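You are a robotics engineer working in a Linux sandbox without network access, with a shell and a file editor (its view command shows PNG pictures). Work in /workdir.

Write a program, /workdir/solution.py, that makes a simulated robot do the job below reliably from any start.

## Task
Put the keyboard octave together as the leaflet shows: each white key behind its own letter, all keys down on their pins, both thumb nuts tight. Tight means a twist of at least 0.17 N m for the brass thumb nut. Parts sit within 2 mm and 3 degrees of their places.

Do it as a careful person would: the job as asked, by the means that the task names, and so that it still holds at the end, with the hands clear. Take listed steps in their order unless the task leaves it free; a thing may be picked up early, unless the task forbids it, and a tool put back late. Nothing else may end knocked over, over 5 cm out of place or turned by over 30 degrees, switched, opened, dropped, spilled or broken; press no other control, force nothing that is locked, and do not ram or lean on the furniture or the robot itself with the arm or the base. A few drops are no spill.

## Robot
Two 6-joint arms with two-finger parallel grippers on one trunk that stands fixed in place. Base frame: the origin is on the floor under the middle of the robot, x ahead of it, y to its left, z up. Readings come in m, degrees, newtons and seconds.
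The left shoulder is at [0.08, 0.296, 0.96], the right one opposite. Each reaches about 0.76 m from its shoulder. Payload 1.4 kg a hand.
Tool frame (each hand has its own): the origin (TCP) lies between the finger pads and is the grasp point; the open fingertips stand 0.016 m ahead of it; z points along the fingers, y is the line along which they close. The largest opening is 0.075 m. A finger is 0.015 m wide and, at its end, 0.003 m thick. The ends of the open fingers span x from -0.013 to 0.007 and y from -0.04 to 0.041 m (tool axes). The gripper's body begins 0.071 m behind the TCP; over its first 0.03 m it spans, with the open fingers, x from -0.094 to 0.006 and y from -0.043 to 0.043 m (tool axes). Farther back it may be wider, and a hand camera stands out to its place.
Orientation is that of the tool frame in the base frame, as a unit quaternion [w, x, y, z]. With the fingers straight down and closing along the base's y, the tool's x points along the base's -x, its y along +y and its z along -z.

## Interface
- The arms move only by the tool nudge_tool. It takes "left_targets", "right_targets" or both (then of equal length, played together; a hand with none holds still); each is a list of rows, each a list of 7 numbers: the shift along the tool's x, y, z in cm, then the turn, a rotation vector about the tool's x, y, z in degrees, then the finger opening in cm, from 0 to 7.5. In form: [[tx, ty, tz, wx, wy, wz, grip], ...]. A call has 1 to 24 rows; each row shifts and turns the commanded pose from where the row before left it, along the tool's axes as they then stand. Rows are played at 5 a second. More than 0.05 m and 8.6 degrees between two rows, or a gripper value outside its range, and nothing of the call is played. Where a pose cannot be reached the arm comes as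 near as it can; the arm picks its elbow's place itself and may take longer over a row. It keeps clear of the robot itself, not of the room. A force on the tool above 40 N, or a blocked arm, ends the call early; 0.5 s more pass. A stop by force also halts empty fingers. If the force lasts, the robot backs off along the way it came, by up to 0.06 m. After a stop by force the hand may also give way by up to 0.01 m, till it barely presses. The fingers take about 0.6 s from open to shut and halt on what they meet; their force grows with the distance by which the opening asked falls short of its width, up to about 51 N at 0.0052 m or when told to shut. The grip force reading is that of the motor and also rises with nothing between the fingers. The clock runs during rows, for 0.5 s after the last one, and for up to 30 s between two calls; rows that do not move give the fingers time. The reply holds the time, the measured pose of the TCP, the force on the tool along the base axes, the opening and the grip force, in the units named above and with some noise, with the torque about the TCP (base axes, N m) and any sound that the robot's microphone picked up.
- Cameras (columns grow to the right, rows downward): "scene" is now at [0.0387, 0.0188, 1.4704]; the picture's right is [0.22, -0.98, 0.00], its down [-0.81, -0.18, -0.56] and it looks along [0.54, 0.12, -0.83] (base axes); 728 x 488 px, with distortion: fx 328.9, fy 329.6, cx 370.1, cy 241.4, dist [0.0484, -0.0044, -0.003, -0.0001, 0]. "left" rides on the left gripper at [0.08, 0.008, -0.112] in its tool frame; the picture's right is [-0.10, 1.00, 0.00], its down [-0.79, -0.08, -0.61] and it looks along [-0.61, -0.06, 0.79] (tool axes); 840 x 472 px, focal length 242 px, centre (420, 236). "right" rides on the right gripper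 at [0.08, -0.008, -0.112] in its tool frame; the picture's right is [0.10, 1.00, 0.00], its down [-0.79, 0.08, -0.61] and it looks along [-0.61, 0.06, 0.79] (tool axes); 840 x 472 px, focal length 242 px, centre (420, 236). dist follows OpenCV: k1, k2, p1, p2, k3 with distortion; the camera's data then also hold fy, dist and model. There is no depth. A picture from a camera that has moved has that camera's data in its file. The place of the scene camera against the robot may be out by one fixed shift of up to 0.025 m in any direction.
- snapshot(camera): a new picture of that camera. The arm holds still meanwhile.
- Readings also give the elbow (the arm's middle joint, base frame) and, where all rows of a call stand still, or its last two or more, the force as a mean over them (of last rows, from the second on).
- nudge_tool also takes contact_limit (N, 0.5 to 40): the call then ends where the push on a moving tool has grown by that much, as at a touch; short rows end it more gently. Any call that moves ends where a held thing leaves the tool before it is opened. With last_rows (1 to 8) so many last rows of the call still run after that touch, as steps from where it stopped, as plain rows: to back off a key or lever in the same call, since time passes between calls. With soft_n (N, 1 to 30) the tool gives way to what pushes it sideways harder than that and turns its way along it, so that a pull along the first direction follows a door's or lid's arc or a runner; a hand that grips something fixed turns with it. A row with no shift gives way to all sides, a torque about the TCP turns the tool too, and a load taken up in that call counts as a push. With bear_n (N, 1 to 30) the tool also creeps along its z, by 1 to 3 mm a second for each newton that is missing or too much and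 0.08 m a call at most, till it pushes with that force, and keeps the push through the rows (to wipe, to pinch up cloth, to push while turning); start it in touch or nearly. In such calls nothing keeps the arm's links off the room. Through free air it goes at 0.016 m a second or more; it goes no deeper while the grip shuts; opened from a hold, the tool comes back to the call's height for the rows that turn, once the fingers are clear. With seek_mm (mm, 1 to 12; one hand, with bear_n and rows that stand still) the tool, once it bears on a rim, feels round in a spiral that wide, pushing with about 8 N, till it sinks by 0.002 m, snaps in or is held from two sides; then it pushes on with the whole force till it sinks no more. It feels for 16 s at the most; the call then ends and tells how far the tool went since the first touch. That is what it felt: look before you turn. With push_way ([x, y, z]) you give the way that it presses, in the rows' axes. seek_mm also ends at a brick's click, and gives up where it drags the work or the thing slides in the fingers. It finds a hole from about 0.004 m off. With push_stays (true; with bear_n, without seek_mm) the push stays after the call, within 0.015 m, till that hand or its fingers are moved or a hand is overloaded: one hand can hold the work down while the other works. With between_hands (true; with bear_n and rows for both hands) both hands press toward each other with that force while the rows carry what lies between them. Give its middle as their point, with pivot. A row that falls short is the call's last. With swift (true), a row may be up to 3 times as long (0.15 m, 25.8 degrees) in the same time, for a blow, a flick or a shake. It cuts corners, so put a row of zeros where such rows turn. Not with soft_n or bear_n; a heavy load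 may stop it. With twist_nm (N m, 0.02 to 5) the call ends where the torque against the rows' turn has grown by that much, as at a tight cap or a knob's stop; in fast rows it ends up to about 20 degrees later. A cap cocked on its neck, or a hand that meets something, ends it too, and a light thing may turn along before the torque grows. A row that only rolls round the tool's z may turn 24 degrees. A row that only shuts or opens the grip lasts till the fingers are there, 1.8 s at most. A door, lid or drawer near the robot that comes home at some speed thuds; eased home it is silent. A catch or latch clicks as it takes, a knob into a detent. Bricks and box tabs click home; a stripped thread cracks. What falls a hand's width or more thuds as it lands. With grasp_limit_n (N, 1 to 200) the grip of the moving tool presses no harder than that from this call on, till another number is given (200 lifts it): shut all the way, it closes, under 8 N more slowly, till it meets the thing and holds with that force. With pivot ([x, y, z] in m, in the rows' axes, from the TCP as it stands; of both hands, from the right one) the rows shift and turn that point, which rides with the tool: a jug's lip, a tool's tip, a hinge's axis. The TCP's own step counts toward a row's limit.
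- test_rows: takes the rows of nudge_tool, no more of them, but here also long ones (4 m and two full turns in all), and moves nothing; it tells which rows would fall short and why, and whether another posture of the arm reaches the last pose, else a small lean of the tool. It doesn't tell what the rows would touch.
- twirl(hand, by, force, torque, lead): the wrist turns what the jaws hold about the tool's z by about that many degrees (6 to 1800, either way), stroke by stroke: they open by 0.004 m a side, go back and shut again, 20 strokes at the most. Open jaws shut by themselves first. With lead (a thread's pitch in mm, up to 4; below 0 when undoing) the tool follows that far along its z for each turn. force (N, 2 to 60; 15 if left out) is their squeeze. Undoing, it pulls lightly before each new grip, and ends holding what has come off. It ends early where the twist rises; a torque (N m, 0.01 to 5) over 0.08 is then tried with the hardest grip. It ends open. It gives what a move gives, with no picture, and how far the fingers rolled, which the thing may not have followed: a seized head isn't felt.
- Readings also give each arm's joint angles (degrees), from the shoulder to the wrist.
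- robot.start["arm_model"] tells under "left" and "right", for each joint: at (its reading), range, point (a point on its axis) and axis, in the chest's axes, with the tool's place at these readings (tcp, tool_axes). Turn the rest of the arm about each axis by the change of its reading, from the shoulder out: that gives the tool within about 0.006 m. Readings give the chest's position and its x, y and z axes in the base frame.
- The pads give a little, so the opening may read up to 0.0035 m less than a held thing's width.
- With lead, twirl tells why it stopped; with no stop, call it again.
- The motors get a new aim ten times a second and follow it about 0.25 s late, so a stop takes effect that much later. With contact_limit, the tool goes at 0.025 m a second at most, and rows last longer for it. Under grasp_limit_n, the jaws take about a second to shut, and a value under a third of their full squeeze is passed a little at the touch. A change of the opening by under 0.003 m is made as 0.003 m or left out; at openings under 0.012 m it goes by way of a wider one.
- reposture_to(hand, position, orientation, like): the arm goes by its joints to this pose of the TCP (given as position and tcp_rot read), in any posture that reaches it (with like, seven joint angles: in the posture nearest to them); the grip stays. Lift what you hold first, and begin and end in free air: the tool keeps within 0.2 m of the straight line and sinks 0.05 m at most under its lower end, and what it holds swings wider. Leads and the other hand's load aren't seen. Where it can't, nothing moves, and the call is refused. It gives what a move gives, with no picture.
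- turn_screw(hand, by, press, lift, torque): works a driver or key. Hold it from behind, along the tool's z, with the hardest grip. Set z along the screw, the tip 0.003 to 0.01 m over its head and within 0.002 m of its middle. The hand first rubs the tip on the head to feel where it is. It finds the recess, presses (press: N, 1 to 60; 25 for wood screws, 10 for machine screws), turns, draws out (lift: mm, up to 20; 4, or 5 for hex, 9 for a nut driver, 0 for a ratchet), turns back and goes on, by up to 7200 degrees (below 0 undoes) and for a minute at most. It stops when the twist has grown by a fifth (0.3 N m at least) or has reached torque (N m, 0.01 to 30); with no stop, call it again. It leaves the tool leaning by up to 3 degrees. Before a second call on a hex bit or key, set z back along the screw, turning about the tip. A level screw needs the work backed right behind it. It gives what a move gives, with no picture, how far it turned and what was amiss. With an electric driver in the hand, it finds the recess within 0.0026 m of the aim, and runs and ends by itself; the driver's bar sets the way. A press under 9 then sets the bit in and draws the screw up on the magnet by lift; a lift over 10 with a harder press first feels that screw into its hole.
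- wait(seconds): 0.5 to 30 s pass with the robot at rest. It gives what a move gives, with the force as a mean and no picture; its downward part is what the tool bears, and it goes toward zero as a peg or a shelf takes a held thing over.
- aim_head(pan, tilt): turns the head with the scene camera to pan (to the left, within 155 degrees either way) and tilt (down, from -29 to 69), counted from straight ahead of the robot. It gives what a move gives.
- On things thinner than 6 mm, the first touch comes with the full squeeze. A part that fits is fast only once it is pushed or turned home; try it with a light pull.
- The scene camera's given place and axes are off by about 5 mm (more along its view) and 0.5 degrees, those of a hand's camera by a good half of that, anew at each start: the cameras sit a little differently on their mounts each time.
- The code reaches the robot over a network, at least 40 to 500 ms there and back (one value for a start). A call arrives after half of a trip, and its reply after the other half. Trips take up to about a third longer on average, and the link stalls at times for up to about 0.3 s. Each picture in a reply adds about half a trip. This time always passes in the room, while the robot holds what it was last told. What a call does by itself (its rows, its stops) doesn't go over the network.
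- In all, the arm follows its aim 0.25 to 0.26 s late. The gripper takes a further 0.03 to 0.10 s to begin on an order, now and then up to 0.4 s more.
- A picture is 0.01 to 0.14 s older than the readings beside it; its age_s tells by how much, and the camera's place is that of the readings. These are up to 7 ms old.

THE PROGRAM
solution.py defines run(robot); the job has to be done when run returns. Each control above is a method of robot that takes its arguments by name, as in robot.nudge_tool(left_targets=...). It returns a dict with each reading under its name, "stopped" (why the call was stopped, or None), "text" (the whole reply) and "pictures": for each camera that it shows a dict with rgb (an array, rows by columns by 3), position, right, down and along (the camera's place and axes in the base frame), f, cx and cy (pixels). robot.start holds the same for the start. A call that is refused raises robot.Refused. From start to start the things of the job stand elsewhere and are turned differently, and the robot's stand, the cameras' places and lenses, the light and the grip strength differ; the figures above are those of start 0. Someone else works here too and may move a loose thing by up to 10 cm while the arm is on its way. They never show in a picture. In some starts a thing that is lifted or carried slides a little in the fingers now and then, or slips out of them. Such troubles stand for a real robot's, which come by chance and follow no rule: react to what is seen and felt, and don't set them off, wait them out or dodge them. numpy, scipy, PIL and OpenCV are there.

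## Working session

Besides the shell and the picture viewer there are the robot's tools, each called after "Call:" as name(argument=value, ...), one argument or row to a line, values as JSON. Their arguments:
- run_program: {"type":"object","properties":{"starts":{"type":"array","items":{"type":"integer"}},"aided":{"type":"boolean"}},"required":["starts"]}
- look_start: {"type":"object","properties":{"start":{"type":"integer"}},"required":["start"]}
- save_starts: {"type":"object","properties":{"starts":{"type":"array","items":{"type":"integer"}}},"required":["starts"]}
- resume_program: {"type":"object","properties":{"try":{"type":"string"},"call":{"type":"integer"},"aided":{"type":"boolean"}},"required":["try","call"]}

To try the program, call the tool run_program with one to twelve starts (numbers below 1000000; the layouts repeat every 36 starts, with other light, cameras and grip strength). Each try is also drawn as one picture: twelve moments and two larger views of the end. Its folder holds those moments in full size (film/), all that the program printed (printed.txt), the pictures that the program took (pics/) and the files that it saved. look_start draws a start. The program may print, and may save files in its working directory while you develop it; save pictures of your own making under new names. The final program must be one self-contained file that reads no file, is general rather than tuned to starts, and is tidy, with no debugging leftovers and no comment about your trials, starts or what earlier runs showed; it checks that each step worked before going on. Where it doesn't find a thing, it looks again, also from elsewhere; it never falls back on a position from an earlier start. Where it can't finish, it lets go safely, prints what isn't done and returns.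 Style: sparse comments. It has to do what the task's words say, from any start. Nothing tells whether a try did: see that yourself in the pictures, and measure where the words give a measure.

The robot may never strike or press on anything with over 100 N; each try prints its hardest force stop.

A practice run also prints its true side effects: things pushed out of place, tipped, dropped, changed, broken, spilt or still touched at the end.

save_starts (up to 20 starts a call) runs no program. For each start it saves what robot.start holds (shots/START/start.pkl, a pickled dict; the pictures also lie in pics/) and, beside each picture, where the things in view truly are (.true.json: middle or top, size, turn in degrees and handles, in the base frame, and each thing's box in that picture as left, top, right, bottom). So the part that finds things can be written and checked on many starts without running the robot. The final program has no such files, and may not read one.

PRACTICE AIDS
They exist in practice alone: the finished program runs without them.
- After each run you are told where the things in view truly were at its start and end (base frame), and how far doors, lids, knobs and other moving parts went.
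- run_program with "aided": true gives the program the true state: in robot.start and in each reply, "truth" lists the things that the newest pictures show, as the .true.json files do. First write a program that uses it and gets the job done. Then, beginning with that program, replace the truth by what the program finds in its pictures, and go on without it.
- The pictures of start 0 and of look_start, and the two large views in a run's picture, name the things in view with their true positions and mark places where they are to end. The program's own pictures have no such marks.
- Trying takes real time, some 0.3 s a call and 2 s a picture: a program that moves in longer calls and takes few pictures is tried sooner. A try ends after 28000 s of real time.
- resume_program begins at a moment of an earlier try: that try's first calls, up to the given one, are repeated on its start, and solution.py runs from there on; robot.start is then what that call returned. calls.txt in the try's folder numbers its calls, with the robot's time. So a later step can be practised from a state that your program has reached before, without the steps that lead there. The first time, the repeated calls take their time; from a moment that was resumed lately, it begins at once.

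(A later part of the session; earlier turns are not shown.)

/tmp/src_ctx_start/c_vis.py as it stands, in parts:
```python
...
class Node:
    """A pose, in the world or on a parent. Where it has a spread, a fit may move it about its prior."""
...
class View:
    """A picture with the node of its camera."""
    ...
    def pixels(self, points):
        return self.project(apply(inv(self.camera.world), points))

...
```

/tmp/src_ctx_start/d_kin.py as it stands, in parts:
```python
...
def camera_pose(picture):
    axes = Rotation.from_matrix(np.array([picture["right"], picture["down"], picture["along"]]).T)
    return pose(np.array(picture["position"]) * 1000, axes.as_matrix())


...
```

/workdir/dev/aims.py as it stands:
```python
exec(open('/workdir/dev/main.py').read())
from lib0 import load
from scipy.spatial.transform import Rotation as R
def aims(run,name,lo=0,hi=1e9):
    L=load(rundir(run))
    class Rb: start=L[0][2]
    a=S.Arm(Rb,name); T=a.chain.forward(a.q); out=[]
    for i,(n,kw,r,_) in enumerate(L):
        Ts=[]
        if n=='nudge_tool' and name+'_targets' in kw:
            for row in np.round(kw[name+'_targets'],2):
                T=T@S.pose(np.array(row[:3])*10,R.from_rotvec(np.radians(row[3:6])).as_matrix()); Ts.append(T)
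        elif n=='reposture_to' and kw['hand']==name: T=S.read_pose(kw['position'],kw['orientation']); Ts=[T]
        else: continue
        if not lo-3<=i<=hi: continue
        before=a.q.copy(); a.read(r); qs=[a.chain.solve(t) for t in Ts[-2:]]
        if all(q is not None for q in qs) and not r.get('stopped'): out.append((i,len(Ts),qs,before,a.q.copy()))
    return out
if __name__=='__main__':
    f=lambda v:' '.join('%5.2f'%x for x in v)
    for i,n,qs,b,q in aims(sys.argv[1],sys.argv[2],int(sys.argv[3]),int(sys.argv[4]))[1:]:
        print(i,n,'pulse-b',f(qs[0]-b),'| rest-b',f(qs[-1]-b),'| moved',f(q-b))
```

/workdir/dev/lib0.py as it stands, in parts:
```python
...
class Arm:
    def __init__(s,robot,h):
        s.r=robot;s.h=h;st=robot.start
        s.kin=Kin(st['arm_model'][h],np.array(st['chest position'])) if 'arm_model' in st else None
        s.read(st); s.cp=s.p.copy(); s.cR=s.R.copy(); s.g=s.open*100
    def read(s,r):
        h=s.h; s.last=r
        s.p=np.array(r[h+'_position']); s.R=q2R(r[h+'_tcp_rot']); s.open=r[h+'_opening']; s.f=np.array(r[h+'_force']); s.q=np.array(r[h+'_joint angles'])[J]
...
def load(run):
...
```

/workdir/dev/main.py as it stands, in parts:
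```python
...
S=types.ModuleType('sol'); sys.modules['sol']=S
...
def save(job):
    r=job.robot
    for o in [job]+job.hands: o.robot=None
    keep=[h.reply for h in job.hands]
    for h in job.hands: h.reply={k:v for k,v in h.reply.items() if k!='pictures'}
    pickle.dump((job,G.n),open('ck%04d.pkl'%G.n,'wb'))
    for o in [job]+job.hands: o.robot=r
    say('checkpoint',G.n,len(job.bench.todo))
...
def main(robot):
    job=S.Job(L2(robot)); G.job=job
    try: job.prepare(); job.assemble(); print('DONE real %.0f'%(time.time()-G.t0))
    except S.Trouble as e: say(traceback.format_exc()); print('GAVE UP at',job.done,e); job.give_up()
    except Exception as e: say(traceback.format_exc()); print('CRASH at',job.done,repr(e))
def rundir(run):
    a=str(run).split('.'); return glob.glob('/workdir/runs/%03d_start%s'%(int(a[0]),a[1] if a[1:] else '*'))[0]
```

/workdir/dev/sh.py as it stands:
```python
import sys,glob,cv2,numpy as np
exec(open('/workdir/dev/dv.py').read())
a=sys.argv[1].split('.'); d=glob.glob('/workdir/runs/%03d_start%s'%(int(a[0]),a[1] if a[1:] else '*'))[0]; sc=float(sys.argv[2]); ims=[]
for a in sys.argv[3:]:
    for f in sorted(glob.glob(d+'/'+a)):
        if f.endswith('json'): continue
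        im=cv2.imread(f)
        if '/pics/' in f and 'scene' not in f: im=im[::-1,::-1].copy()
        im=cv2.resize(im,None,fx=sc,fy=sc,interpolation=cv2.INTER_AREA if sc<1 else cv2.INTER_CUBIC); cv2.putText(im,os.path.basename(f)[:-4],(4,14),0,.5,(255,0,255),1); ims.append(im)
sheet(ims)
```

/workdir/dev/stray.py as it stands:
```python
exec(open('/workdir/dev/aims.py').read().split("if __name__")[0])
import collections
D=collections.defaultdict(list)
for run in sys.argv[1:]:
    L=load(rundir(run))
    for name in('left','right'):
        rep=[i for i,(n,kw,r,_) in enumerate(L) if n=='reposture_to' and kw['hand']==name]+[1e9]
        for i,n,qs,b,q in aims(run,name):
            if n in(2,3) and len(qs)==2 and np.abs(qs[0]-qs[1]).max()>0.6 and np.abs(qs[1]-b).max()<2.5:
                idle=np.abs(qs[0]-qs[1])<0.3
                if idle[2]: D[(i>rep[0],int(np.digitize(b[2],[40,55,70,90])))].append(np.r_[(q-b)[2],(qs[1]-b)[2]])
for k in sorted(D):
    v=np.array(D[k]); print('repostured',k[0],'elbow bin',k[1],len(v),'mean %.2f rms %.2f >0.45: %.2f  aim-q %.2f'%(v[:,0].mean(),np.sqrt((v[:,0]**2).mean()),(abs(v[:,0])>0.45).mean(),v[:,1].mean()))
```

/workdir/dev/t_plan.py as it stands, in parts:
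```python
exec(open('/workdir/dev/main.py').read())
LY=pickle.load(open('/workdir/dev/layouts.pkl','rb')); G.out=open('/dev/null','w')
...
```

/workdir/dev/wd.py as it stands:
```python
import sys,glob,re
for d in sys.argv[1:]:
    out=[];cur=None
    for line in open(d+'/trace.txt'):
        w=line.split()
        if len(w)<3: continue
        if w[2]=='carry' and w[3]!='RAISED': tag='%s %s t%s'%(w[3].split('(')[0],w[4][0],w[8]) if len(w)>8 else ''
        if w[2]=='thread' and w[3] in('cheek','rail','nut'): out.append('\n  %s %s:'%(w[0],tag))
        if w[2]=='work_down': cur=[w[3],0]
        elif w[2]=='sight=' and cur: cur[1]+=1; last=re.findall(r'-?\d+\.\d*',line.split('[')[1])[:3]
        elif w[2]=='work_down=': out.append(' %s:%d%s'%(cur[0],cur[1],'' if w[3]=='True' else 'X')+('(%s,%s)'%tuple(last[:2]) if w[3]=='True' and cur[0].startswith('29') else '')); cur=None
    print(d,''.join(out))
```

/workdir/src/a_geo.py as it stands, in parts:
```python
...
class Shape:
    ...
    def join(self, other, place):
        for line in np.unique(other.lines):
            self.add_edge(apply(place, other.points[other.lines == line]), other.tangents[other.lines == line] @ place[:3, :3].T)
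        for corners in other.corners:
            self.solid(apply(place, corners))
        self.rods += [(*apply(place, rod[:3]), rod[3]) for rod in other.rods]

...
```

View /tmp/a.png

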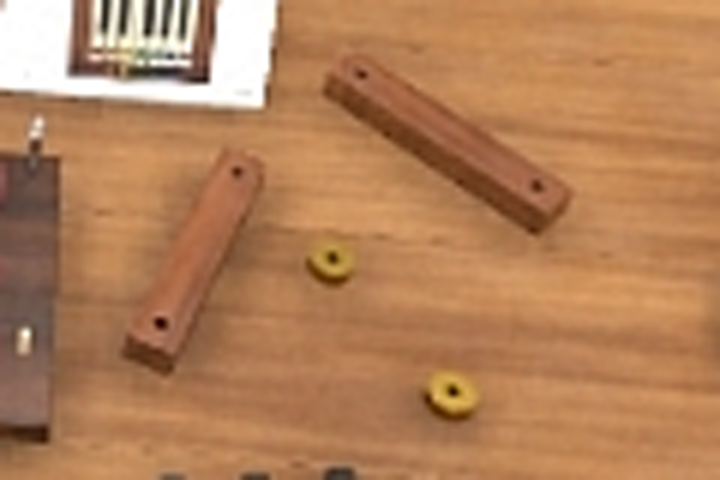

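```bash
cd /workdir; cat > dev/crop.py <<'EOF'
"""crop.py run:call:x:y[:half] ... crops round a table point"""
exec(open('/workdir/dev/main.py').read())
from lib0 import load
ims=[]
for spec in sys.argv[1:]:
    run,n,x,y,*h=spec.split(':'); L=load(rundir(run)); n=int(n); h=float(h[0]) if h else 120
    while not any(p['file'] for p in L[n][2].get('pictures',{}).values()): n-=1
    cam,p=[(k,p) for k,p in L[n][2]['pictures'].items() if p['file']][0]
    im=cv2.imread(p['file']); v=S.View(dict(p,rgb=im[:,:,::-1].copy()),S.Node(S.camera_pose(p)))
    c=v.pixels(np.array([[float(x),float(y),750.]]))[0]; r=h*p['f']/np.linalg.norm(np.array(p['position'])*1000-[float(x),float(y),750])
    M=np.array([[240/r,0,320-c[0]*240/r],[0,240/r,240-c[1]*240/r]]); o=cv2.warpAffine(im,M,(640,480),flags=cv2.INTER_CUBIC)
    if cam!='scene': o=o[::-1,::-1].copy()
    cv2.putText(o,'%s %d %s'%(run,n,cam),(4,16),0,.6,(255,0,255),2); ims.append(o)
ims+=[ims[0]*0]*(len(ims)%2 if len(ims)>1 else 0)
cv2.imwrite('/tmp/a.png',np.vstack([np.hstack(ims[i:i+2]) for i in range(0,len(ims),2)]))
EOF
python dev/crop.py 31.11:312:600:-20:150 31.11:320:620:-10:150 31.14:950:708:-216:50 31.14:985:705:-206:50
```

```text
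(no output)
```

View /tmp/a.png

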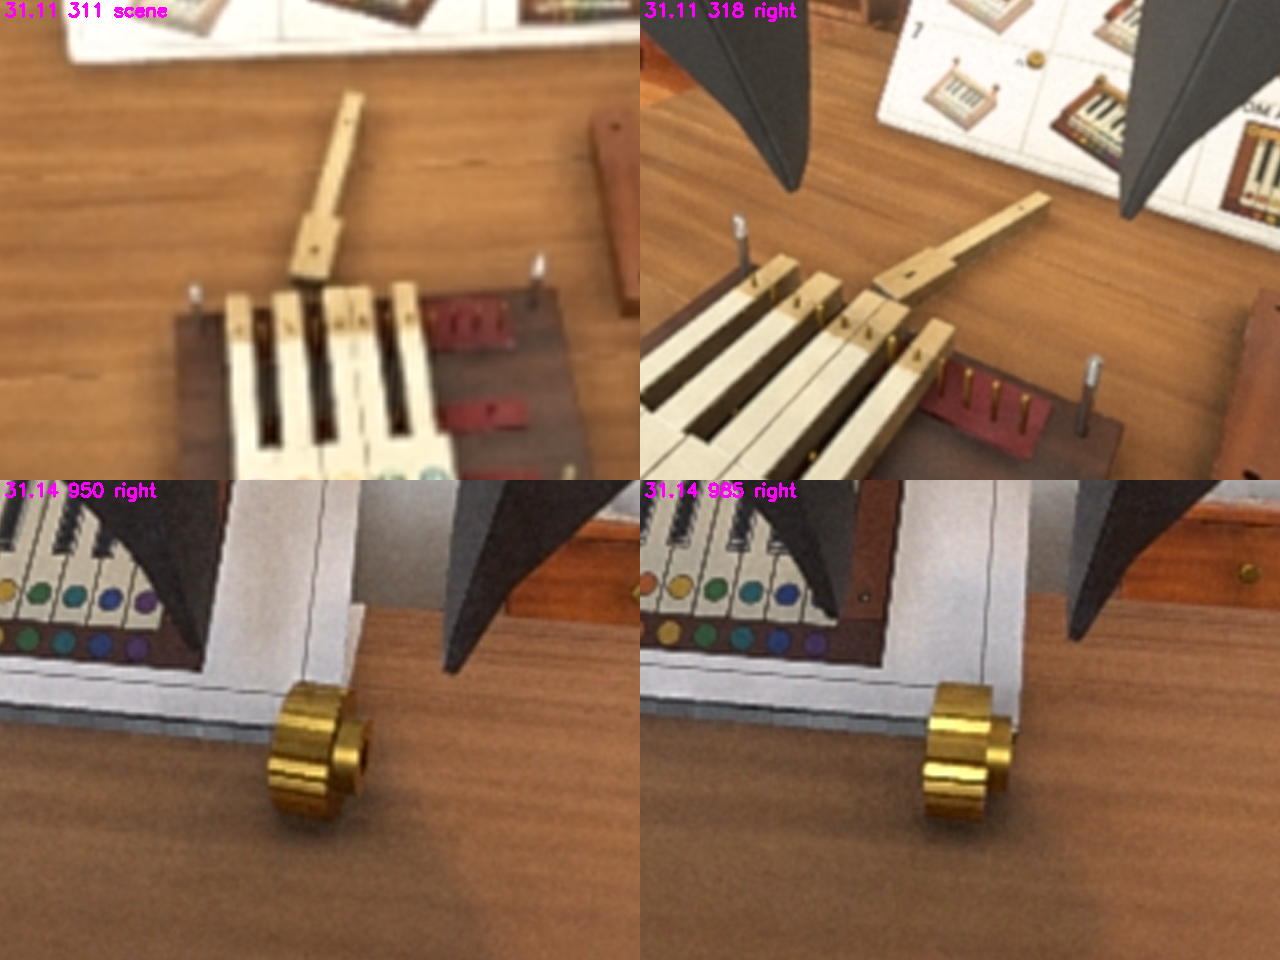

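```bash
cd /workdir; grep -l "left the tool" runs/*/trace.txt runs/*/printed.txt 2>/dev/null; grep -c "pick= open" runs/02[0-9]*/trace.txt runs/03*/trace.txt | awk -F: '$2>0{s+=$2; n++} END{print s" picks in "n" runs"}'; cat > /tmp/d.py <<'EOF'
exec(open('/workdir/dev/main.py').read())
from lib0 import load
for run,a,b,h in (('31.11',297,303,'left'),('31.14',928,933,'right')):
    L=load(rundir(run))
    for i in range(a,b):
        n,kw,r,_=L[i]
        if h+'_position' in r: print(i,n,len(kw.get(h+'_targets',[])),'t %.1f'%r['t'],r[h+'_position'],r[h+'_opening'],r[h+'_grip_force'],r[h+'_force'])
        if r.get('stopped'): print(r['text'][:900])
EOF
python /tmp/d.py
```

```text
runs/025_start0/trace.txt
runs/028_start4/trace.txt
runs/030_start2/trace.txt
runs/030_start4/trace.txt
runs/031_start11/trace.txt
runs/031_start14/trace.txt
runs/025_start0/printed.txt
runs/028_start4/printed.txt
runs/030_start4/printed.txt
runs/031_start11/printed.txt
runs/031_start14/printed.txt
404 picks in 30 runs
297 nudge_tool 3 t 506.4 [0.6831, 0.1296, 0.7607] 0.0317 0.1 [-1.9, 0.8, 0.1]
298 nudge_tool 3 t 507.9 [0.6831, 0.1292, 0.7608] 0.011 57.7 [-2.6, 0.4, -0.2]
299 nudge_tool 7 t 510.0 [0.6812, 0.1294, 0.7877] 0.011 57.9 [-4.9, 1.1, -1.3]
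301 nudge_tool 22 t 513.7 [0.5786, -0.0248, 0.8518] 0.0 44.1 [1.7, -0.6, -0.7]
t: 513.7
left_position: [0.5786, -0.0248, 0.8518]
left_tcp_rot: [0.357, 0.0, 0.932, -0.068]
left_force: [1.7, -0.6, -0.7]
left_moment: [0.0, 0.02, 0.01]
left_opening: 0.0
left_grip_force: 44.1
left_joint angles: [34.4, 55.9, 0.0, 58.7, 25.2, 105.7, 28.6]
left_elbow: [0.2571, 0.165, 1.1081]
right_position: [0.1238, -0.5993, 1.0062]
right_tcp_rot: [0.086, 0.624, 0.773, -0.069]
right_force: [-0.3, 1.4, -0.4]
right_moment: [0.02, 0.03, -0.02]
right_opening: 0.0624
right_grip_force: 0.1
right_joint angles: [-78.0, 5.6, 0.0, 92.0, 69.8, 90.0, -0.1]
right_elbow: [0.0701, -0.345, 1.2232]
left joints allow a turn about the tool's z of: [150.0, -90.0]
chest position: [-0.0001, 0.0, 0.9599]
chest axes: [[1.0, 0.0, 0.0], [0.0, 1.0, 0.0], [0.0, 0.0, 1.0]]
head pan, tilt: [12.1, 59.9]
stopped in row 10 (left hand): the held thing left the tool; the commanded pose is now the measured one
302 reposture_to 0 t 514.6 [0.5786, -0.025, 0.8518] 0.0 44.7 [0.1, -1.7, -1.1]
928 nudge_tool 2 t 1798.4 [0.6836, -0.2342, 0.7597] 0.0432 0.1 [3.1, -1.2, -0.6]
929 nudge_tool 2 t 1799.7 [0.6823, -0.2348, 0.7575] 0.0432 0.0 [2.9, 0.1, -0.3]
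930 nudge_tool 3 t 1801.3 [0.6823, -0.2346, 0.7575] 0.0227 50.1 [1.0, -0.7, 0.5]
931 nudge_tool 7 t 1804.0 [0.681, -0.235, 0.785] 0.0 37.6 [0.5, -0.4, 0.3]
t: 1804.0
left_position: [0.1235, 0.6001, 1.0061]
left_tcp_rot: [0.084, -0.626, 0.772, 0.07]
left_force: [-0.4, -0.3, 0.3]
left_moment: [-0.03, 0.01, -0.01]
left_opening: 0.0402
left_grip_force: 0.0
left_joint angles: [-78.0, 5.8, 0.0, 91.7, 69.9, 90.1, 0.1]
left_elbow: [0.0701, 0.3458, 1.2229]
right_position: [0.681, -0.235, 0.785]
right_tcp_rot: [0.352, 0.046, 0.935, 0.007]
right_force: [0.5, -0.4, 0.3]
right_moment: [0.04, 0.0, -0.01]
right_opening: 0.0
right_grip_force: 37.6
right_joint angles: [6.7, 65.0, 0.0, 56.5, 17.6, 95.6, 10.3]
right_elbow: [0.3171, -0.27, 1.072]
right joints allow a turn about the tool's z of: [110.0, -130.0]
chest position: [-0.0, -0.0, 0.9601]
chest axes: [[1.0, 0.0, 0.0], [0.0, 1.0, 0.0], [0.0, 0.0, 1.0]]
head pan, tilt: [-0.6, 56.3]
stopped in row 7 (right hand): the held thing left the tool; the commanded pose is now the measured one
932 reposture_to 0 t 1805.1 [0.6812, -0.2362, 0.785] 0.0 38.5 [-3.5, -0.2, 0.0]
```

```bash
cd /workdir; for s in 12 15 16 17 18 19 20; do echo "== $s"; grep -B4 "carry RAISED" runs/031_start$s/trace.txt | grep -v "^--" | grep -v "carry RAISED" | cut -c1-150; done | head -90; python dev/stray.py 31.12 31.13 31.15 31.16 31.17 31.18
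```

```text
== 12
 400  676    sight= [-3.99 -0.28 12.72 -0.44  0.71  0.24] fr 0.93 held 0.84 [-3.14  7.84 -2.  ]
 403  684    lower= False [-3.12 -1.06  6.17 -0.31  0.67  0.13]
 404  684    sight= [  3.38   0.73  19.12   0.05 -11.32   0.06] fr 0.91 held 0.72 [  3.62  19.31 -13.95]
 404  684   seat RAISED Trouble("the right arm can't reach along its way")
== 15
 171  357  checkpoint 171 15
 171  357  carry E(507,414,10)0.00 left cost 0.5 tilt 20 at [-25.   0.   4.] -> None
 173  363    locate RAISED Mislaid('the key E is not where it was')
 173  363   pick RAISED Mislaid('the key E is not where it was')
 509  932  carry= None real 1185
 509  932  carry cheek(434,-136,90)0.00 left cost 1.7 tilt 36 at [-30.   0.  13.] -> None
 514  949    locate= 0.82/140 fix [ 0.48 13.   -1.44] yaw -90.6
 514  949   pick RAISED Trouble("the left arm can't reach along its way")
== 16
 732 1122  carry cheek(625,-258,56)0.38 right cost 2.6 tilt 42 at [-27.   0.  13.] -> None
 735 1136    locate= 0.98/109 fix [-2.77 -2.35  1.17] yaw 56.8
 737 1138    locate= 0.97/134 fix [-1.68 -0.24  0.71] yaw 56.8
 747 1152   pick RAISED Mislaid('the cheek block sits badly in the fingers')
== 17
 683 1075   pick= open 9.9 score 0.93 in hand [-1.61  0.1   0.47 -0.12 -0.55 -0.16]
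 683 1075   thread black
 685 1080    sight= [  2.31   2.64  36.59   0.47 -10.39   0.03] fr 0.91 held 0.88 [  1.21  -4.02 -10.65]
 685 1080   thread RAISED Trouble("the right arm can't reach along its way")
== 18
 596  946  checkpoint 596 5
 596  946  carry cheek(574,-29,2)0.62 left cost 3.4 tilt 42 at [-43.   0.  13.] -> None
 601  964    locate RAISED Mislaid('the cheek block is not where it was')
 601  964   pick RAISED Mislaid('the cheek block is not where it was')
 606  978  carry cheek(500,-12,3)0.55 left cost 0.9 tilt 28 at [-33.   0.  13.] -> None
 609  994    locate= 0.87/118 fix [-4.95  0.53 -2.58] yaw 3.5
 611  997    locate= 0.99/131 fix [-3.02  1.29 -3.35] yaw 3.4
 621 1011   pick RAISED Mislaid('the cheek block sits badly in the fingers')
 632 1035  carry cheek(498,-11,2)0.53 left cost 1.1 tilt 36 at [-30.   0.  13.] -> None
 635 1052    locate= 0.98/114 fix [-3.77  1.7  -3.94] yaw 2.5
 637 1054    locate= 0.98/126 fix [-1.03 -0.45 -2.22] yaw 2.6
 647 1068   pick RAISED Mislaid('the cheek block sits badly in the fingers')
== 19
 977 1494     sight= [ 0.55 -0.62 14.58 -0.03 -0.63 -0.23] fr 0.89 held 1.00 [  1.13  17.3  -18.7 ]
 977 1494    work_down= False
 979 1496    sight= [ 0.55 -0.73 16.41  0.27 -0.57 -0.26] fr 0.88 held 1.00 [  1.02  17.88 -19.08]
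 979 1496   seat RAISED Trouble("the stop rail doesn't go down")
1127 1750    work_down= False
1129 1753    sight= [-0.38 -0.56 19.75 -0.07 -0.71 -0.43] fr 0.87 held 0.96 [ -0.52  19.65 -19.87]
1132 1756    sight= [-0.1  -0.4  17.88  0.05 -0.97 -0.48] fr 0.86 held 1.00 [ -0.73  20.14 -20.14]
1132 1756   seat RAISED Trouble("the stop rail doesn't go down")
== 20
 595  906  checkpoint 595 5
 595  906  carry cheek(530,-114,169)0.38 left cost 2.1 tilt 42 at [-27.   0.  13.] -> None
 600  924    locate RAISED Mislaid('the cheek block is not where it was')
 600  924   pick RAISED Mislaid('the cheek block is not where it was')
 898 1498  checkpoint 898 1
 898 1498  carry nut(476,-282,0)0.47 right cost 0.6 tilt 28 at [-2.  0.  4.] -> None
 900 1506    locate RAISED Mislaid('the thumb nut is not where it was')
 900 1506   pick RAISED Mislaid('the thumb nut is not where it was')
repostured True elbow bin 0 5 mean 0.51 rms 0.74 >0.45: 0.40  aim-q -0.92
repostured True elbow bin 1 368 mean 0.05 rms 0.37 >0.45: 0.17  aim-q 0.03
repostured True elbow bin 2 403 mean 0.01 rms 0.15 >0.45: 0.04  aim-q -0.12
repostured True elbow bin 3 211 mean -0.01 rms 0.08 >0.45: 0.01  aim-q -0.26
repostured True elbow bin 4 221 mean -0.01 rms 0.03 >0.45: 0.00  aim-q -0.29
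```

```bash
cd /workdir; for r in 025_start0 028_start4 030_start2 030_start4; do echo "== $r"; grep -B3 -A6 -m1 "left the tool" runs/$r/trace.txt | cut -c1-210; done; python - <<'EOF'
import glob,re,numpy as np
# jumps of the in-hand estimate between pick and first sight, by run
for d in sorted(glob.glob('/workdir/runs/03[01]_*')):
    out=[];last=None
    for line in open(d+'/trace.txt'):
        if 'pick= open' in line:
            v=np.array(line.split('[')[1].split(']')[0].split(),float); last=v[[0,2,4]]; 
            if abs(last[2])>4 or abs(last[1])>4 or abs(last[0])>5: out.append('%s P%s'%(line.split()[0],last.round()))
        elif 'carry ' in line and 'RAISED' not in line: kind=line.split()[3].split('(')[0]
        elif 'sight=' in line and ' held ' in line and last is not None:
            v=np.array(line.split('[')[-1].split(']')[0].split(),float)
            if abs(v-last).max()>4.5: out.append('%s %s%s'%(line.split()[0],kind,(v-last).round()))
            last=v
    print(d[-11:],' '.join(out)[:420])
EOF
```

```text
== 025_start0
 912 1499    sight=  fr 0.90
 912 1499   inspect= [ 0.01  0.05 -0.5   0.09 -0.11  0.  ] 1.00
 916 1505   z -0.45 open 22.8 real 46 [-0.08 -0.04  0.03]
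 918 1512   STOPPED stopped in row 7 (left hand): the held thing left the tool; the commanded pose is now the measured one
 919 1512  carry RAISED Stopped('the left arm stopped (stopped in row 7 (left hand): the held thing left the tool; the commanded pose is now the measured one)')
 919 1512  Traceback (most recent call last):
  File "<string>", line 82, in guarded
  File "solution.py", line 35, in work
    try: job.fit_next(); job.fit_next()
                         ~~~~~~~~~~~~^^
== 028_start4
 203  381  carry A(478,300,-4)0.00 left cost 0.5 tilt 20 at [-25.   0.   4.] -> None
 205  386    locate= 1.00/96 fix [ 0.48 -0.18 -1.15] yaw -4.4
 207  388    locate= 1.00/101 fix [ 0.61 -0.06 -1.01] yaw -4.5
 210  395    STOPPED stopped in row 5 (left hand): the held thing left the tool; the commanded pose is now the measured one
 211  396   pick RAISED Stopped('the left arm stopped (stopped in row 5 (left hand): the held thing left the tool; the commanded pose is now the measured one)')
 211  396  carry RAISED Stopped('the left arm stopped (stopped in row 5 (left hand): the held thing left the tool; the commanded pose is now the measured one)')
 216  407  survey= frame [427.7  133.22  -0.11] 0.88 B(307,410,0)0.00 A(477,299,-1)0.00 black(361,-42,-2)0.54 black(308,-86,-2)0.43 black(372,-239,-12)0.40 black(300,-125,-1)0.38 black(264,-166,-2)0.37 rail(284
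 216  407  carry A(477,299,-1)0.00 left cost 0.5 tilt 20 at [-25.   0.   4.] -> None
 218  422    locate= 1.00/124 fix [ 0.55 -1.21 -1.5 ] yaw -4.2
 220  424    locate= 1.00/101 fix [ 0.79 -0.43 -1.3 ] yaw -4.3
== 030_start2
 897 1870   stroke= [ 2.35 -4.65  8.79 -1.01 -0.32  0.05] tq -0.06 open 39.9
 898 1870    sight=  fr 0.89
 898 1870   inspect= [-0.08  0.06 -1.32 -0.04  0.61 -0.  ] 0.98
 903 1880    STOPPED stopped in row 6 (left hand): the held thing left the tool; the commanded pose is now the measured one
 904 1882   stroke RAISED Stopped('the left arm stopped (stopped in row 6 (left hand): the held thing left the tool; the commanded pose is now the measured one)')
 922 1913   wrench= 0.00 idle 0.06 at -6
 924 1918   stroke= [ 1.3  -2.41  6.22 -1.04 -0.27 -0.04] tq -0.03 open 39.9
 925 1918    sight=  fr 0.91
 925 1918   inspect= [ 0.21 -0.21  0.82 -0.07  0.37 -0.  ] 0.98
 931 1933    STOPPED stopped in row 4 (left hand): the torque grew by the amount asked; the commanded pose is now the measured one
== 030_start4
 251  446  carry B(307,410,0)0.00 left cost 0.5 tilt 20 at [-25.   0.   4.] -> None
 253  451    locate= 0.98/93 fix [1.37 1.58 0.23] yaw -0.2
 255  454    locate= 0.99/103 fix [ 1.15  2.09 -0.3 ] yaw -0.3
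 258  460    STOPPED stopped in row 6 (left hand): the held thing left the tool; the commanded pose is now the measured one
 259  461   pick RAISED Stopped('the left arm stopped (stopped in row 6 (left hand): the held thing left the tool; the commanded pose is now the measured one)')
 259  461  carry RAISED Stopped('the left arm stopped (stopped in row 6 (left hand): the held thing left the tool; the commanded pose is now the measured one)')
 263  470  survey= frame [427.98 133.05  -0.09] 0.88 B(320,423,7)0.00 black(361,-42,-2)0.53 black(308,-86,-2)0.39 black(264,-166,-2)0.37 black(300,-124,-2)0.37 black(372,-239,-12)0.35 rail(284,98,103)0.35 cheek
 263  470  carry B(320,423,7)0.00 left cost 0.6 tilt 28 at [-23.   0.   4.] -> None
 265  484    locate= 0.99/91 fix [ 1.05  2.07 -0.46] yaw 7.4
 267  486    locate= 0.99/99 fix [ 1.02  2.41 -0.56] yaw 7.4
/030_start1 486 P[-2.  5. -2.] 554 black[-1.  5. -3.] 841 black[-2.  6. -3.] 843 black[ 1. -6.  3.] 1164 P[ 6. 10. -2.]
030_start10 442 black[-2.  5. -2.] 645 black[-6.  4.  2.]
/030_start2 
/030_start4 
/030_start6 
/030_start7 
/030_start8 449 black[-0.  5. -7.] 456 black[ 5. -0. -2.] 504 black[14. -5. 12.] 512 black[-11.   5. -12.] 770 black[ 5.  4. -5.]
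/030_start9 
031_start11 
031_start12 376 black[ 9.  3. -6.] 404 black[  7.  11. -12.]
031_start13 514 black[-5.  3.  2.]
031_start14 422 black[-1.  5. -3.] 473 black[ 1. -5.  3.]
031_start15 667 P[ 4. -3.  9.] 773 P[-3. -5.  0.]
031_start16 
031_start17 309 black[-5.  4.  2.] 338 P[-1.  5. -2.] 401 black[ 2. -6.  3.] 418 black[-1.  5. -2.] 517 black[ 0.  5. -3.] 539 black[-5. -3.  4.] 685 black[  3.  -4. -10.]
031_start18 561 black[ 5. -1. -2.]
031_start19 525 black[ 4.  9. -8.] 533 black[-4. -7.  5.]
031_start20 409 black[ 0.  5. -3.] 427 black[ 3. -5.  1.] 443 black[ 0.  7. -4.] 573 black[ 0. -7.  4.] 590 black[ 8.  4. -6.]
031_start21 344 P[-13.   2.  -2.] 407 black[ 0.  5. -4.] 419 black[ 1. -5.  3.] 446 black[ 2.  4. -5.]
```

```bash
cd /workdir; awk '$1>=820 && $1<=945' runs/031_start19/trace.txt | cut -c1-135 | head -52; echo ...;  grep "carry rail\|work_down" runs/031_start19/trace.txt | tail -22 | head -18| cut -c1-135
```

```text
 822 1216  carry= None real 2132
 824 1217   sight=  fr 0.87
 824 1217  inspect= [ 0.03 -0.03  0.01  0.01  0.04 -0.05] 0.92
 824 1217  checkpoint 824 4
 824 1217  carry cheek(584,-355,9)0.59 right cost 0.7 tilt 28 at [-33.   0.  13.] -> None
 826 1222    locate= 0.84/122 fix [-0.55  0.05 -2.1 ] yaw 9.6
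 828 1224    locate= 0.94/147 fix [ 0.34  0.28 -3.14] yaw 9.5
 836 1234   pick= open 25.8 score 0.91 in hand [-0.03 -0.01 -0.32  0.01 -0.19  0.26]
 836 1234   thread cheek
 838 1238    sight= [ 1.19 -1.49 60.19 -0.08  0.91 -0.22] fr 0.89 held 0.99 [-0.71 -0.07  0.18]
 840 1241    sight= [ 0.8   1.17 50.01  0.19  0.4   0.01] fr 0.90 held 0.95 [-1.04  0.01  0.35]
 846 1247    sight= [ 1.17 -0.15 49.73 -0.23  0.07  0.08] fr 0.89 held 0.94 [-0.35 -0.2  -0.04]
 847 1249    dip= True [-0.08 -0.91 45.16 -0.42  0.59  0.08]
 847 1249    work_down 42.3
 849 1251     sight= [-0.1  -0.4  45.18 -0.23  0.16  0.06] fr 0.90 held 0.98 [-0.33 -0.21 -0.03]
 851 1255     sight= [-0.94  0.68 40.99  0.22  0.02  0.16] fr 0.91 held 0.96 [-0.34 -0.11 -0.09]
 851 1255    work_down= True
 851 1255   seat 
 851 1255    work_down 28.3
 853 1258     sight= [-0.63 -0.12 26.71 -0.08  0.05 -0.07] fr 0.92 held 0.96 [ 0.23  0.1  -0.61]
 853 1258    work_down= True
 855 1260    sight= [-1.32 -0.36 20.54 -0.07  0.05 -0.02] fr 0.91 held 0.94 [ 0.2  -0.29 -0.48]
 855 1260    work_down 12.5
 857 1263     sight= [-1.13 -0.17 12.47 -0.1   0.22 -0.05] fr 0.90 held 0.88 [ 0.28 -0.43 -0.47]
 857 1263    work_down= True
 858 1265    lower= True [-1.29  0.54  7.38 -0.12  0.33  0.01]
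 859 1265    sight= [-1.19 -0.02  7.46 -0.13  0.41  0.01] fr 0.88 held 0.89 [ 0.03 -0.37 -0.35]
 862 1270  carry= None real 2221
 864 1271   sight=  fr 0.87
 864 1271  inspect= [-0.11 -0.03  0.01  0.03  0.04  0.09] 0.99
 864 1271  checkpoint 864 3
 864 1271  carry rail(300,-100,93)0.55 right cost 0.6 tilt 20 at [-55.   0.   4.] -> None
 866 1276    locate= 0.93/167 fix [1.74 0.61 0.08] yaw 93.5
 868 1278    locate= 0.98/162 fix [ 1.98  0.66 -0.6 ] yaw 93.6
 874 1286   pick= open 16.8 score 0.90 in hand [ 1.73  0.18  3.02 -0.03 -1.95  0.24]
 874 1286   thread rail
 876 1290    sight= [-2.1   3.01 43.57  0.58 -2.66  0.34] fr 0.95 held 0.91 [ 1.93  3.04 -2.01]
 881 1297    sight= [-0.49 -0.85 33.75  0.22 -2.54  0.02] fr 0.90 held 1.00 [ 0.88  3.1  -1.36]
 883 1299    sight= [-0.1  -0.75 33.83  0.21 -2.43  0.1 ] fr 0.90 held 0.97 [ 0.6   2.8  -1.03]
 885 1303    dip= True [-0.87  1.76 23.07  1.24 -2.05  0.07]
 885 1303    work_down 26.0
 887 1305     sight= [-0.68  0.92 20.3   0.46 -2.41 -0.11] fr 0.88 held 0.98 [ 0.74  2.61 -1.18]
 887 1305    work_down= True
 887 1305   seat 
 892 1310    sight= [-1.81 -0.38 23.4  -0.21 -2.11 -0.22] fr 0.87 held 1.00 [ 0.62  2.81 -1.14]
 899 1318    sight= [-0.94 -0.47 26.88  0.05 -2.72  0.06] fr 0.91 held 1.00 [ 0.5   2.76 -1.03]
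 899 1318    work_down 19.9
 901 1321     sight= [-0.91 -0.61 21.83  0.14  0.24 -0.06] fr 0.87 held 0.99 [ 0.41  2.92 -1.09]
 901 1321    work_down= True
 901 1321    work_down 6.9
 903 1324     sight= [-0.75 -0.65 14.67 -0.02  0.05 -0.09] fr 0.87 held 0.99 [ 0.57  2.71 -1.23]
 905 1329     sight= [-0.69 -0.59 14.76 -0.2  -0.49 -0.11] fr 0.87 held 0.99 [ 0.68  2.85 -1.5 ]
...
1074 1658    work_down= False
1086 1670    work_down 6.9
1096 1692    work_down= False
1103 1700    work_down 6.9
1113 1723    work_down= False
1117 1726    work_down 6.9
1127 1750    work_down= False
1143 1781  carry rail(296,-97,93)0.49 right cost 1.2 tilt 36 at [-55.   0.   4.] -> None
1164 1818    work_down 26.0
1166 1819    work_down= True
1170 1823    work_down 19.9
1172 1826    work_down= True
1172 1826    work_down 6.9
1182 1849    work_down= False
1184 1851    work_down 6.9
1194 1874    work_down= False
1196 1876    work_down 6.9
1198 1879    work_down= True
```

```bash
cd /workdir; python dev/wd.py runs/031_start1[2-9] runs/031_start2* | cut -c1-170; python dev/stats.py 31.12 31.13 31.14 31.15 31.16 31.17 31.18 31.19 31.20 31.21 | awk '/calls/{ if ($0 ~ /calls [0-9][0-9][0-9]|calls [6-9][0-9]/) print; next} {print}' | cut -c1-150
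```

```text
runs/031_start12 
  572 cheek r t42: 42.3:5X 42.3:1 28.3:2 12.5:1
  670 cheek r t20: 42.3:1 28.3:5X 28.3:1 12.5:1
  717 rail r t20: 26.0:1 19.9:1 6.9:2
  755 nut r t36: 5.4:1
  960 nut r t20: 5.4:1
runs/031_start13 
  704 cheek r t36: 42.3:1 28.3:1 12.5:1
  757 cheek r t42: 42.3:1 28.3:1 12.5:1
  803 rail l t36: 26.0:1 19.9:2 6.9:5X 6.9:5
  892 nut r t36: 5.4:2
  1066 nut r t28: 5.4:1
runs/031_start14 
  620 cheek r t42: 42.3:1 28.3:1 12.5:1
  684 cheek r t42: 42.3:1 28.3:1 12.5:1
  719 rail r t28: 26.0:2 19.9:1 6.9:5X 6.9:5X 6.9:5X 6.9:4
  813 nut r t42: 5.4:3
runs/031_start15 
  531 cheek l t36: 42.3:1 28.3:1 12.5:1
  576 cheek r t42: 42.3:1 28.3:5X 28.3:3 12.5:1
  633 rail l t28: 26.0:1 19.9:1 6.9:1
  667 nut r t47: 5.4:5
  773 nut r t47: 5.4:1
runs/031_start16 
  678 cheek l t36: 42.3:2 28.3:1 12.5:1
  768 cheek r t42: 42.3:1 28.3:1 12.5:1
  811 rail l t36: 26.0:1 19.9:1 6.9:1
  872 nut l t28: 5.4:1
  1019 nut r t28: 5.4:1
runs/031_start17 
  783 cheek r t42: 42.3:1 28.3:1 12.5:1
  869 cheek r t20: 42.3:1 28.3:2 12.5:1
  917 rail r t28: 26.0:2 19.9:1 6.9:2
  962 nut r t42: 5.4:2
  1093 nut r t28: 5.4:2
runs/031_start18 
  674 cheek l t42: 42.3:1 28.3:1 12.5:1
  718 cheek r t42: 42.3:1 28.3:1 12.5:1
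  759 rail l t20: 26.0:1 19.9:1 6.9:5X 6.9:3
  813 nut l t47: 5.4:5X 5.4:1
  936 nut r t28: 5.4:1
runs/031_start19 
  678 cheek r t28: 42.3:4 28.3:5X 28.3:5X 28.3:5X 28.3:5X 28.3:1 12.5:1
  836 cheek r t28: 42.3:2 28.3:1 12.5:1
  874 rail r t20: 26.0:1 19.9:1 6.9:5X 6.9:5X 6.9:5X 6.9:5X 6.9:5X 6.9:5X
  999 rail r t28: 26.0:1 19.9:1 6.9:5X 6.9:5X 6.9:5X 6.9:5X 6.9:5X 6.9:5X
  1153 rail r t36: 26.0:1 19.9:1 6.9:5X 6.9:5X 6.9:1
  1219 nut r t28: 5.4:2
  1401 nut r t20: 5.4:1
runs/031_start20 
  614 cheek l t42: 42.3:1 28.3:1 12.5:1
  669 cheek r t36: 42.3:1 28.3:1 12.5:1
  702 rail l t28: 26.0:1 19.9:1 6.9:4
  781 nut l t47: 5.4:5X 5.4:1
  913 nut r t36: 5.4:1
runs/031_start21 
  653 cheek l t28: 42.3:1 28.3:5X 28.3:1 12.5:1
  730 cheek r t36: 42.3:1 28.3:1 12.5:1
  784 rail l t36: 26.0:1 19.9:1 6.9:3
  861 nut l t20: 5.4:1
  985 nut r t36: 5.4:1
31.17 602 black right tilt 12 q [34. 58. 47. 61. 97. 40.] calls 63 
31.17 775 cheek right tilt 42 q [ 51.  59.  47.  40. 121.  49.] calls 71 
31.17 695 black right tilt 5 q [31. 58. 47. 67. 93. 38.] calls 70 
31.12 562 cheek right tilt 42 q [ 35.  59.  50.  53. 129.  56.] calls 85 
31.12 327 black right tilt 20 q [ 37.  58.  50.  56. 102.  31.] calls 66 Trouble("the right arm can't reach along its way")
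31.17 327 black right tilt 28 q [ 43.  57.  52.  48. 107.  47.] calls 211 
31.16 434 black right tilt 36 q [ 43.  58.  52.  43. 114.  42.] calls 122 
31.13 347 black right tilt 28 q [ 41.  56.  55.  47. 109.  34.] calls 117 
31.19 864 rail right tilt 20 q [ 17.  54.  55.  63.  69. -73.] calls 105 Trouble("the stop rail doesn't go down")
31.14 407 black right tilt 28 q [ 43.  56.  55.  48. 108.  44.] calls 103 
31.14 711 rail right tilt 28 q [ 25.  54.  56.  55.  63. -56.] calls 82 
31.14 292 black right tilt 36 q [ 47.  56.  57.  42. 115.  46.] calls 102 
31.21 386 black right tilt 42 q [ 43.  57.  57.  33. 115.  35.] calls 124 
31.19 990 rail right tilt 28 q [ 13.  52.  59.  59.  60. -76.] calls 133 Trouble("the stop rail doesn't go down")
31.13 501 black right tilt 20 q [ 32.  53.  60.  51. 102.  27.] calls 109 
31.13 787 rail left tilt 36 q [ 23.  54.  60.  47.  57. -60.] calls 77 
31.19 667 cheek right tilt 28 q [ 39.  51.  60.  43. 106.  34.] calls 144 
31.20 448 black right tilt 28 q [ 38.  52.  60.  41. 104.  35.] calls 137 
31.19 342 black right tilt 20 q [ 34.  52.  61.  48. 100.  31.] calls 89 
0 40 1 30.0 30.0
40 50 6 61.0 50.0
50 60 27 27.0 50.0
60 75 41 21.0 29.0
75 90 30 20.0 26.0
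90 140 17 18.0 20.0
picks
31.16 732 cheek 42 [ -0.  77.  29.  48.  56. -46.] None Mislaid('the cheek block sits badly in the fingers')
31.14 937 nut 36 [ 8. 76. 29. 40. 94. 11.] None Trouble("the right arm can't reach along its way")
31.13 787 rail 36 [ 57.  75.  31.  42.  72. -31.] 16 
31.16 759 cheek 42 [ -2.  76.  33.  48.  55. -49.] 9 
31.14 972 nut 36 [ 9. 74. 34. 38. 96. 13.] None Trouble("the right arm can't reach along its way")
31.15 509 cheek 36 [ 48.  71.  34.  46.  67. -35.] None Trouble("the left arm can't reach along its way")
31.14 200 G 36 [ 6. 72. 37. 32. 92.  8.] 9 
31.15 124 D 28 [-5. 70. 38. 43. 89. -0.] 9 
31.20 770 nut 47 [48. 74. 39. 17. 94.  7.] 11 
31.21 134 D 36 [-11.  70.  40.  33.  72. -24.] 13 
31.15 764 nut 47 [10. 74. 40. 17. 82. -7.] 9 
31.16 119 D 42 [-12.  73.  40.  32.  68. -25.] 8 
31.13 277 A 42 [ 18.  72.  40.  26. 103.  11.] 12 
31.20 336 black 42 [ 64.  71.  40.  46. 124.  58.] 8 
31.13 116 D 36 [  1.  71.  41.  33.  84. -13.] 14 
31.16 206 G 36 [ 0. 70. 41. 34. 88. -1.] 8 
31.15 519 cheek 36 [ 47.  70.  41.  42.  66. -36.] 12 
31.18 705 cheek 42 [  6.  70.  42.  46.  51. -60.] 13 
```

```bash
cd /workdir; awk '$1>=901 && $1<=980' runs/031_start19/trace.txt | cut -c1-125 | head -36;  awk '$1>=1172 && $1<=1204' runs/031_start19/trace.txt | cut -c1-125; python dev/sh.py 31.19 0.9 d0903_sight.jpg d0911_sight.jpg
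```

```text
 901 1321     sight= [-0.91 -0.61 21.83  0.14  0.24 -0.06] fr 0.87 held 0.99 [ 0.41  2.92 -1.09]
 901 1321    work_down= True
 901 1321    work_down 6.9
 903 1324     sight= [-0.75 -0.65 14.67 -0.02  0.05 -0.09] fr 0.87 held 0.99 [ 0.57  2.71 -1.23]
 905 1329     sight= [-0.69 -0.59 14.76 -0.2  -0.49 -0.11] fr 0.87 held 0.99 [ 0.68  2.85 -1.5 ]
 907 1335     sight= [-0.59 -0.56 14.32 -0.21 -0.26 -0.1 ] fr 0.87 held 0.99 [ 0.84  3.31 -2.05]
 909 1342     sight= [-0.73 -0.58 14.57 -0.18 -0.26 -0.12] fr 0.89 held 0.99 [ 0.86  3.93 -2.74]
 911 1347     sight= [-0.51 -0.57 14.63 -0.24 -0.34 -0.12] fr 0.87 held 0.99 [ 1.01  4.58 -3.3 ]
 911 1347    work_down= False
 913 1349    sight= [-0.37 -0.63 18.73  0.25 -0.35 -0.14] fr 0.90 held 0.99 [ 1.14  5.05 -3.62]
 916 1352    sight= [-0.35 -0.39 17.52  0.53 -0.42  0.04] fr 0.87 held 1.00 [ 1.06  5.36 -3.73]
 916 1352    work_down 6.9
 918 1356     sight= [-0.46 -0.6  14.99 -0.01 -0.61 -0.13] fr 0.85 held 0.99 [ 1.1   5.5  -4.12]
 920 1362     sight= [-0.64 -0.68 14.71 -0.1  -0.33 -0.11] fr 0.90 held 0.99 [ 1.01  5.88 -4.61]
 922 1367     sight= [-0.39 -0.55 14.44 -0.04 -0.38 -0.08] fr 0.93 held 1.00 [ 1.25  6.22 -5.26]
 924 1372     sight= [-0.39 -0.53 14.76 -0.11 -0.45 -0.09] fr 0.91 held 0.99 [ 1.29  6.71 -5.82]
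 926 1378     sight= [-0.29 -0.51 14.82 -0.31 -0.62 -0.08] fr 0.92 held 0.99 [ 1.47  7.26 -6.5 ]
 926 1378    work_down= False
 928 1380    sight= [-0.41 -0.53 17.7  -0.17 -0.38 -0.14] fr 0.89 held 1.00 [ 1.44  7.53 -6.62]
 928 1380    work_down 6.9
 930 1383     sight= [-0.38 -0.61 15.49 -0.19 -0.74 -0.14] fr 0.89 held 1.00 [ 1.41  7.87 -7.03]
 932 1388     sight= [-0.39 -0.53 15.05 -0.31 -0.72 -0.13] fr 0.89 held 0.99 [ 1.53  8.35 -7.85]
 934 1393     sight= [-0.37 -0.35 14.86 -0.26 -0.66 -0.06] fr 0.86 held 1.00 [ 1.62  8.66 -8.41]
 936 1400     sight= [-0.33  0.22 14.46 -0.22 -0.52  0.33] fr 0.87 held 0.98 [ 1.72  9.16 -9.31]
 938 1406     sight= [-0.44 -0.42 14.55 -0.28 -0.32 -0.01] fr 0.88 held 0.99 [ 1.62  9.64 -9.79]
 938 1406    work_down= False
 940 1408    sight= [-0.37 -0.48 18.05 -0.08 -0.51 -0.13] fr 0.88 held 0.99 [  1.67  10.05 -10.12]
 940 1408    work_down 6.9
 942 1410     sight= [-0.36 -0.63 15.07 -0.15 -0.66 -0.16] fr 0.87 held 1.00 [  1.62  10.45 -10.4 ]
 944 1416     sight= [-0.24 -0.62 14.82 -0.39 -0.6  -0.13] fr 0.87 held 0.99 [  1.77  10.88 -11.26]
 946 1420     sight= [-0.34 -0.64 15.01 -0.33 -0.6  -0.2 ] fr 0.88 held 1.00 [  1.72  11.52 -11.94]
 948 1426     sight= [-0.32 -0.6  14.81 -0.19 -0.48 -0.2 ] fr 0.87 held 1.00 [  1.73  11.92 -12.54]
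 950 1432     sight= [-0.42 -0.71 14.87 -0.35 -0.39 -0.2 ] fr 0.86 held 1.00 [  1.73  12.33 -13.14]
 950 1432    work_down= False
 952 1435    sight= [-0.3  -0.7  18.2   0.06 -0.39 -0.22] fr 0.86 held 1.00 [  1.71  12.66 -13.32]
 952 1435    work_down 6.9
1172 1826     sight= [ 0.66  0.29 20.03 -0.08 -0.27  0.14] fr 0.88 held 0.86 [ 2.1   1.74 -1.29]
1172 1826    work_down= True
1172 1826    work_down 6.9
1174 1829     sight= [ 2.03 -0.52 13.57 -0.49 -0.8   0.07] fr 0.90 held 0.92 [ 3.62  1.47 -1.77]
1176 1834     sight= [ 0.08 -0.56 13.87 -0.06 -0.72  0.13] fr 0.90 held 0.95 [ 1.81  2.45 -1.93]
1178 1838     sight= [ 0.62 -0.78 13.78 -0.57 -0.78 -0.09] fr 0.90 held 0.93 [ 2.17  2.58 -2.21]
1180 1844     sight= [ 0.05 -0.91 14.24 -0.27 -0.96 -0.14] fr 0.90 held 0.90 [ 1.88  3.46 -2.85]
1182 1849     sight= [-0.73 -0.84 14.32 -0.36 -0.67 -0.02] fr 0.92 held 0.88 [ 0.84  4.49 -3.43]
1182 1849    work_down= False
1184 1851    sight= [ 0.28 -0.79 16.7  -0.21 -0.34 -0.21] fr 0.92 held 0.93 [ 2.07  5.05 -4.07]
1184 1851    work_down 6.9
1186 1854     sight= [ 1.51 -1.07 15.96 -0.39 -1.55 -0.15] fr 0.90 held 0.95 [ 3.19  6.08 -5.26]
1188 1859     sight= [-0.48 -0.63 14.43 -0.3  -0.69  0.08] fr 0.92 held 0.92 [ 1.39  6.28 -5.44]
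1190 1863     sight= [-0.19 -0.79 15.77 -0.09 -1.46 -0.11] fr 0.89 held 0.92 [ 1.54  8.16 -6.74]
1192 1869     sight= [-0.39 -0.91 14.91 -0.42 -0.93 -0.13] fr 0.92 held 0.91 [ 1.5   8.6  -7.66]
1194 1874     sight= [ 0.57 -0.84 14.66 -0.51 -1.21 -0.15] fr 0.90 held 0.93 [ 2.42  9.08 -8.49]
1194 1874    work_down= False
1196 1876    sight= [-0.18  0.04 16.77 -0.12 -0.01  0.09] fr 0.91 held 0.96 [ 2.16  9.34 -8.47]
1196 1876    work_down 6.9
1198 1879     sight= [-0.92  0.31  8.44 -0.17 -0.01  0.06] fr 0.92 held 0.80 [ 1.29  9.86 -8.45]
1198 1879    work_down= True
1200 1883    lower= True [ 0.43  0.02  3.66 -0.3  -0.04  0.14]
1201 1883    sight= [-0.7  -0.48  4.17 -0.25 -0.66  0.07] fr 0.93 held 0.96 [ 1.09 10.57 -9.1 ]
1204 1889  carry= None real 4401
```

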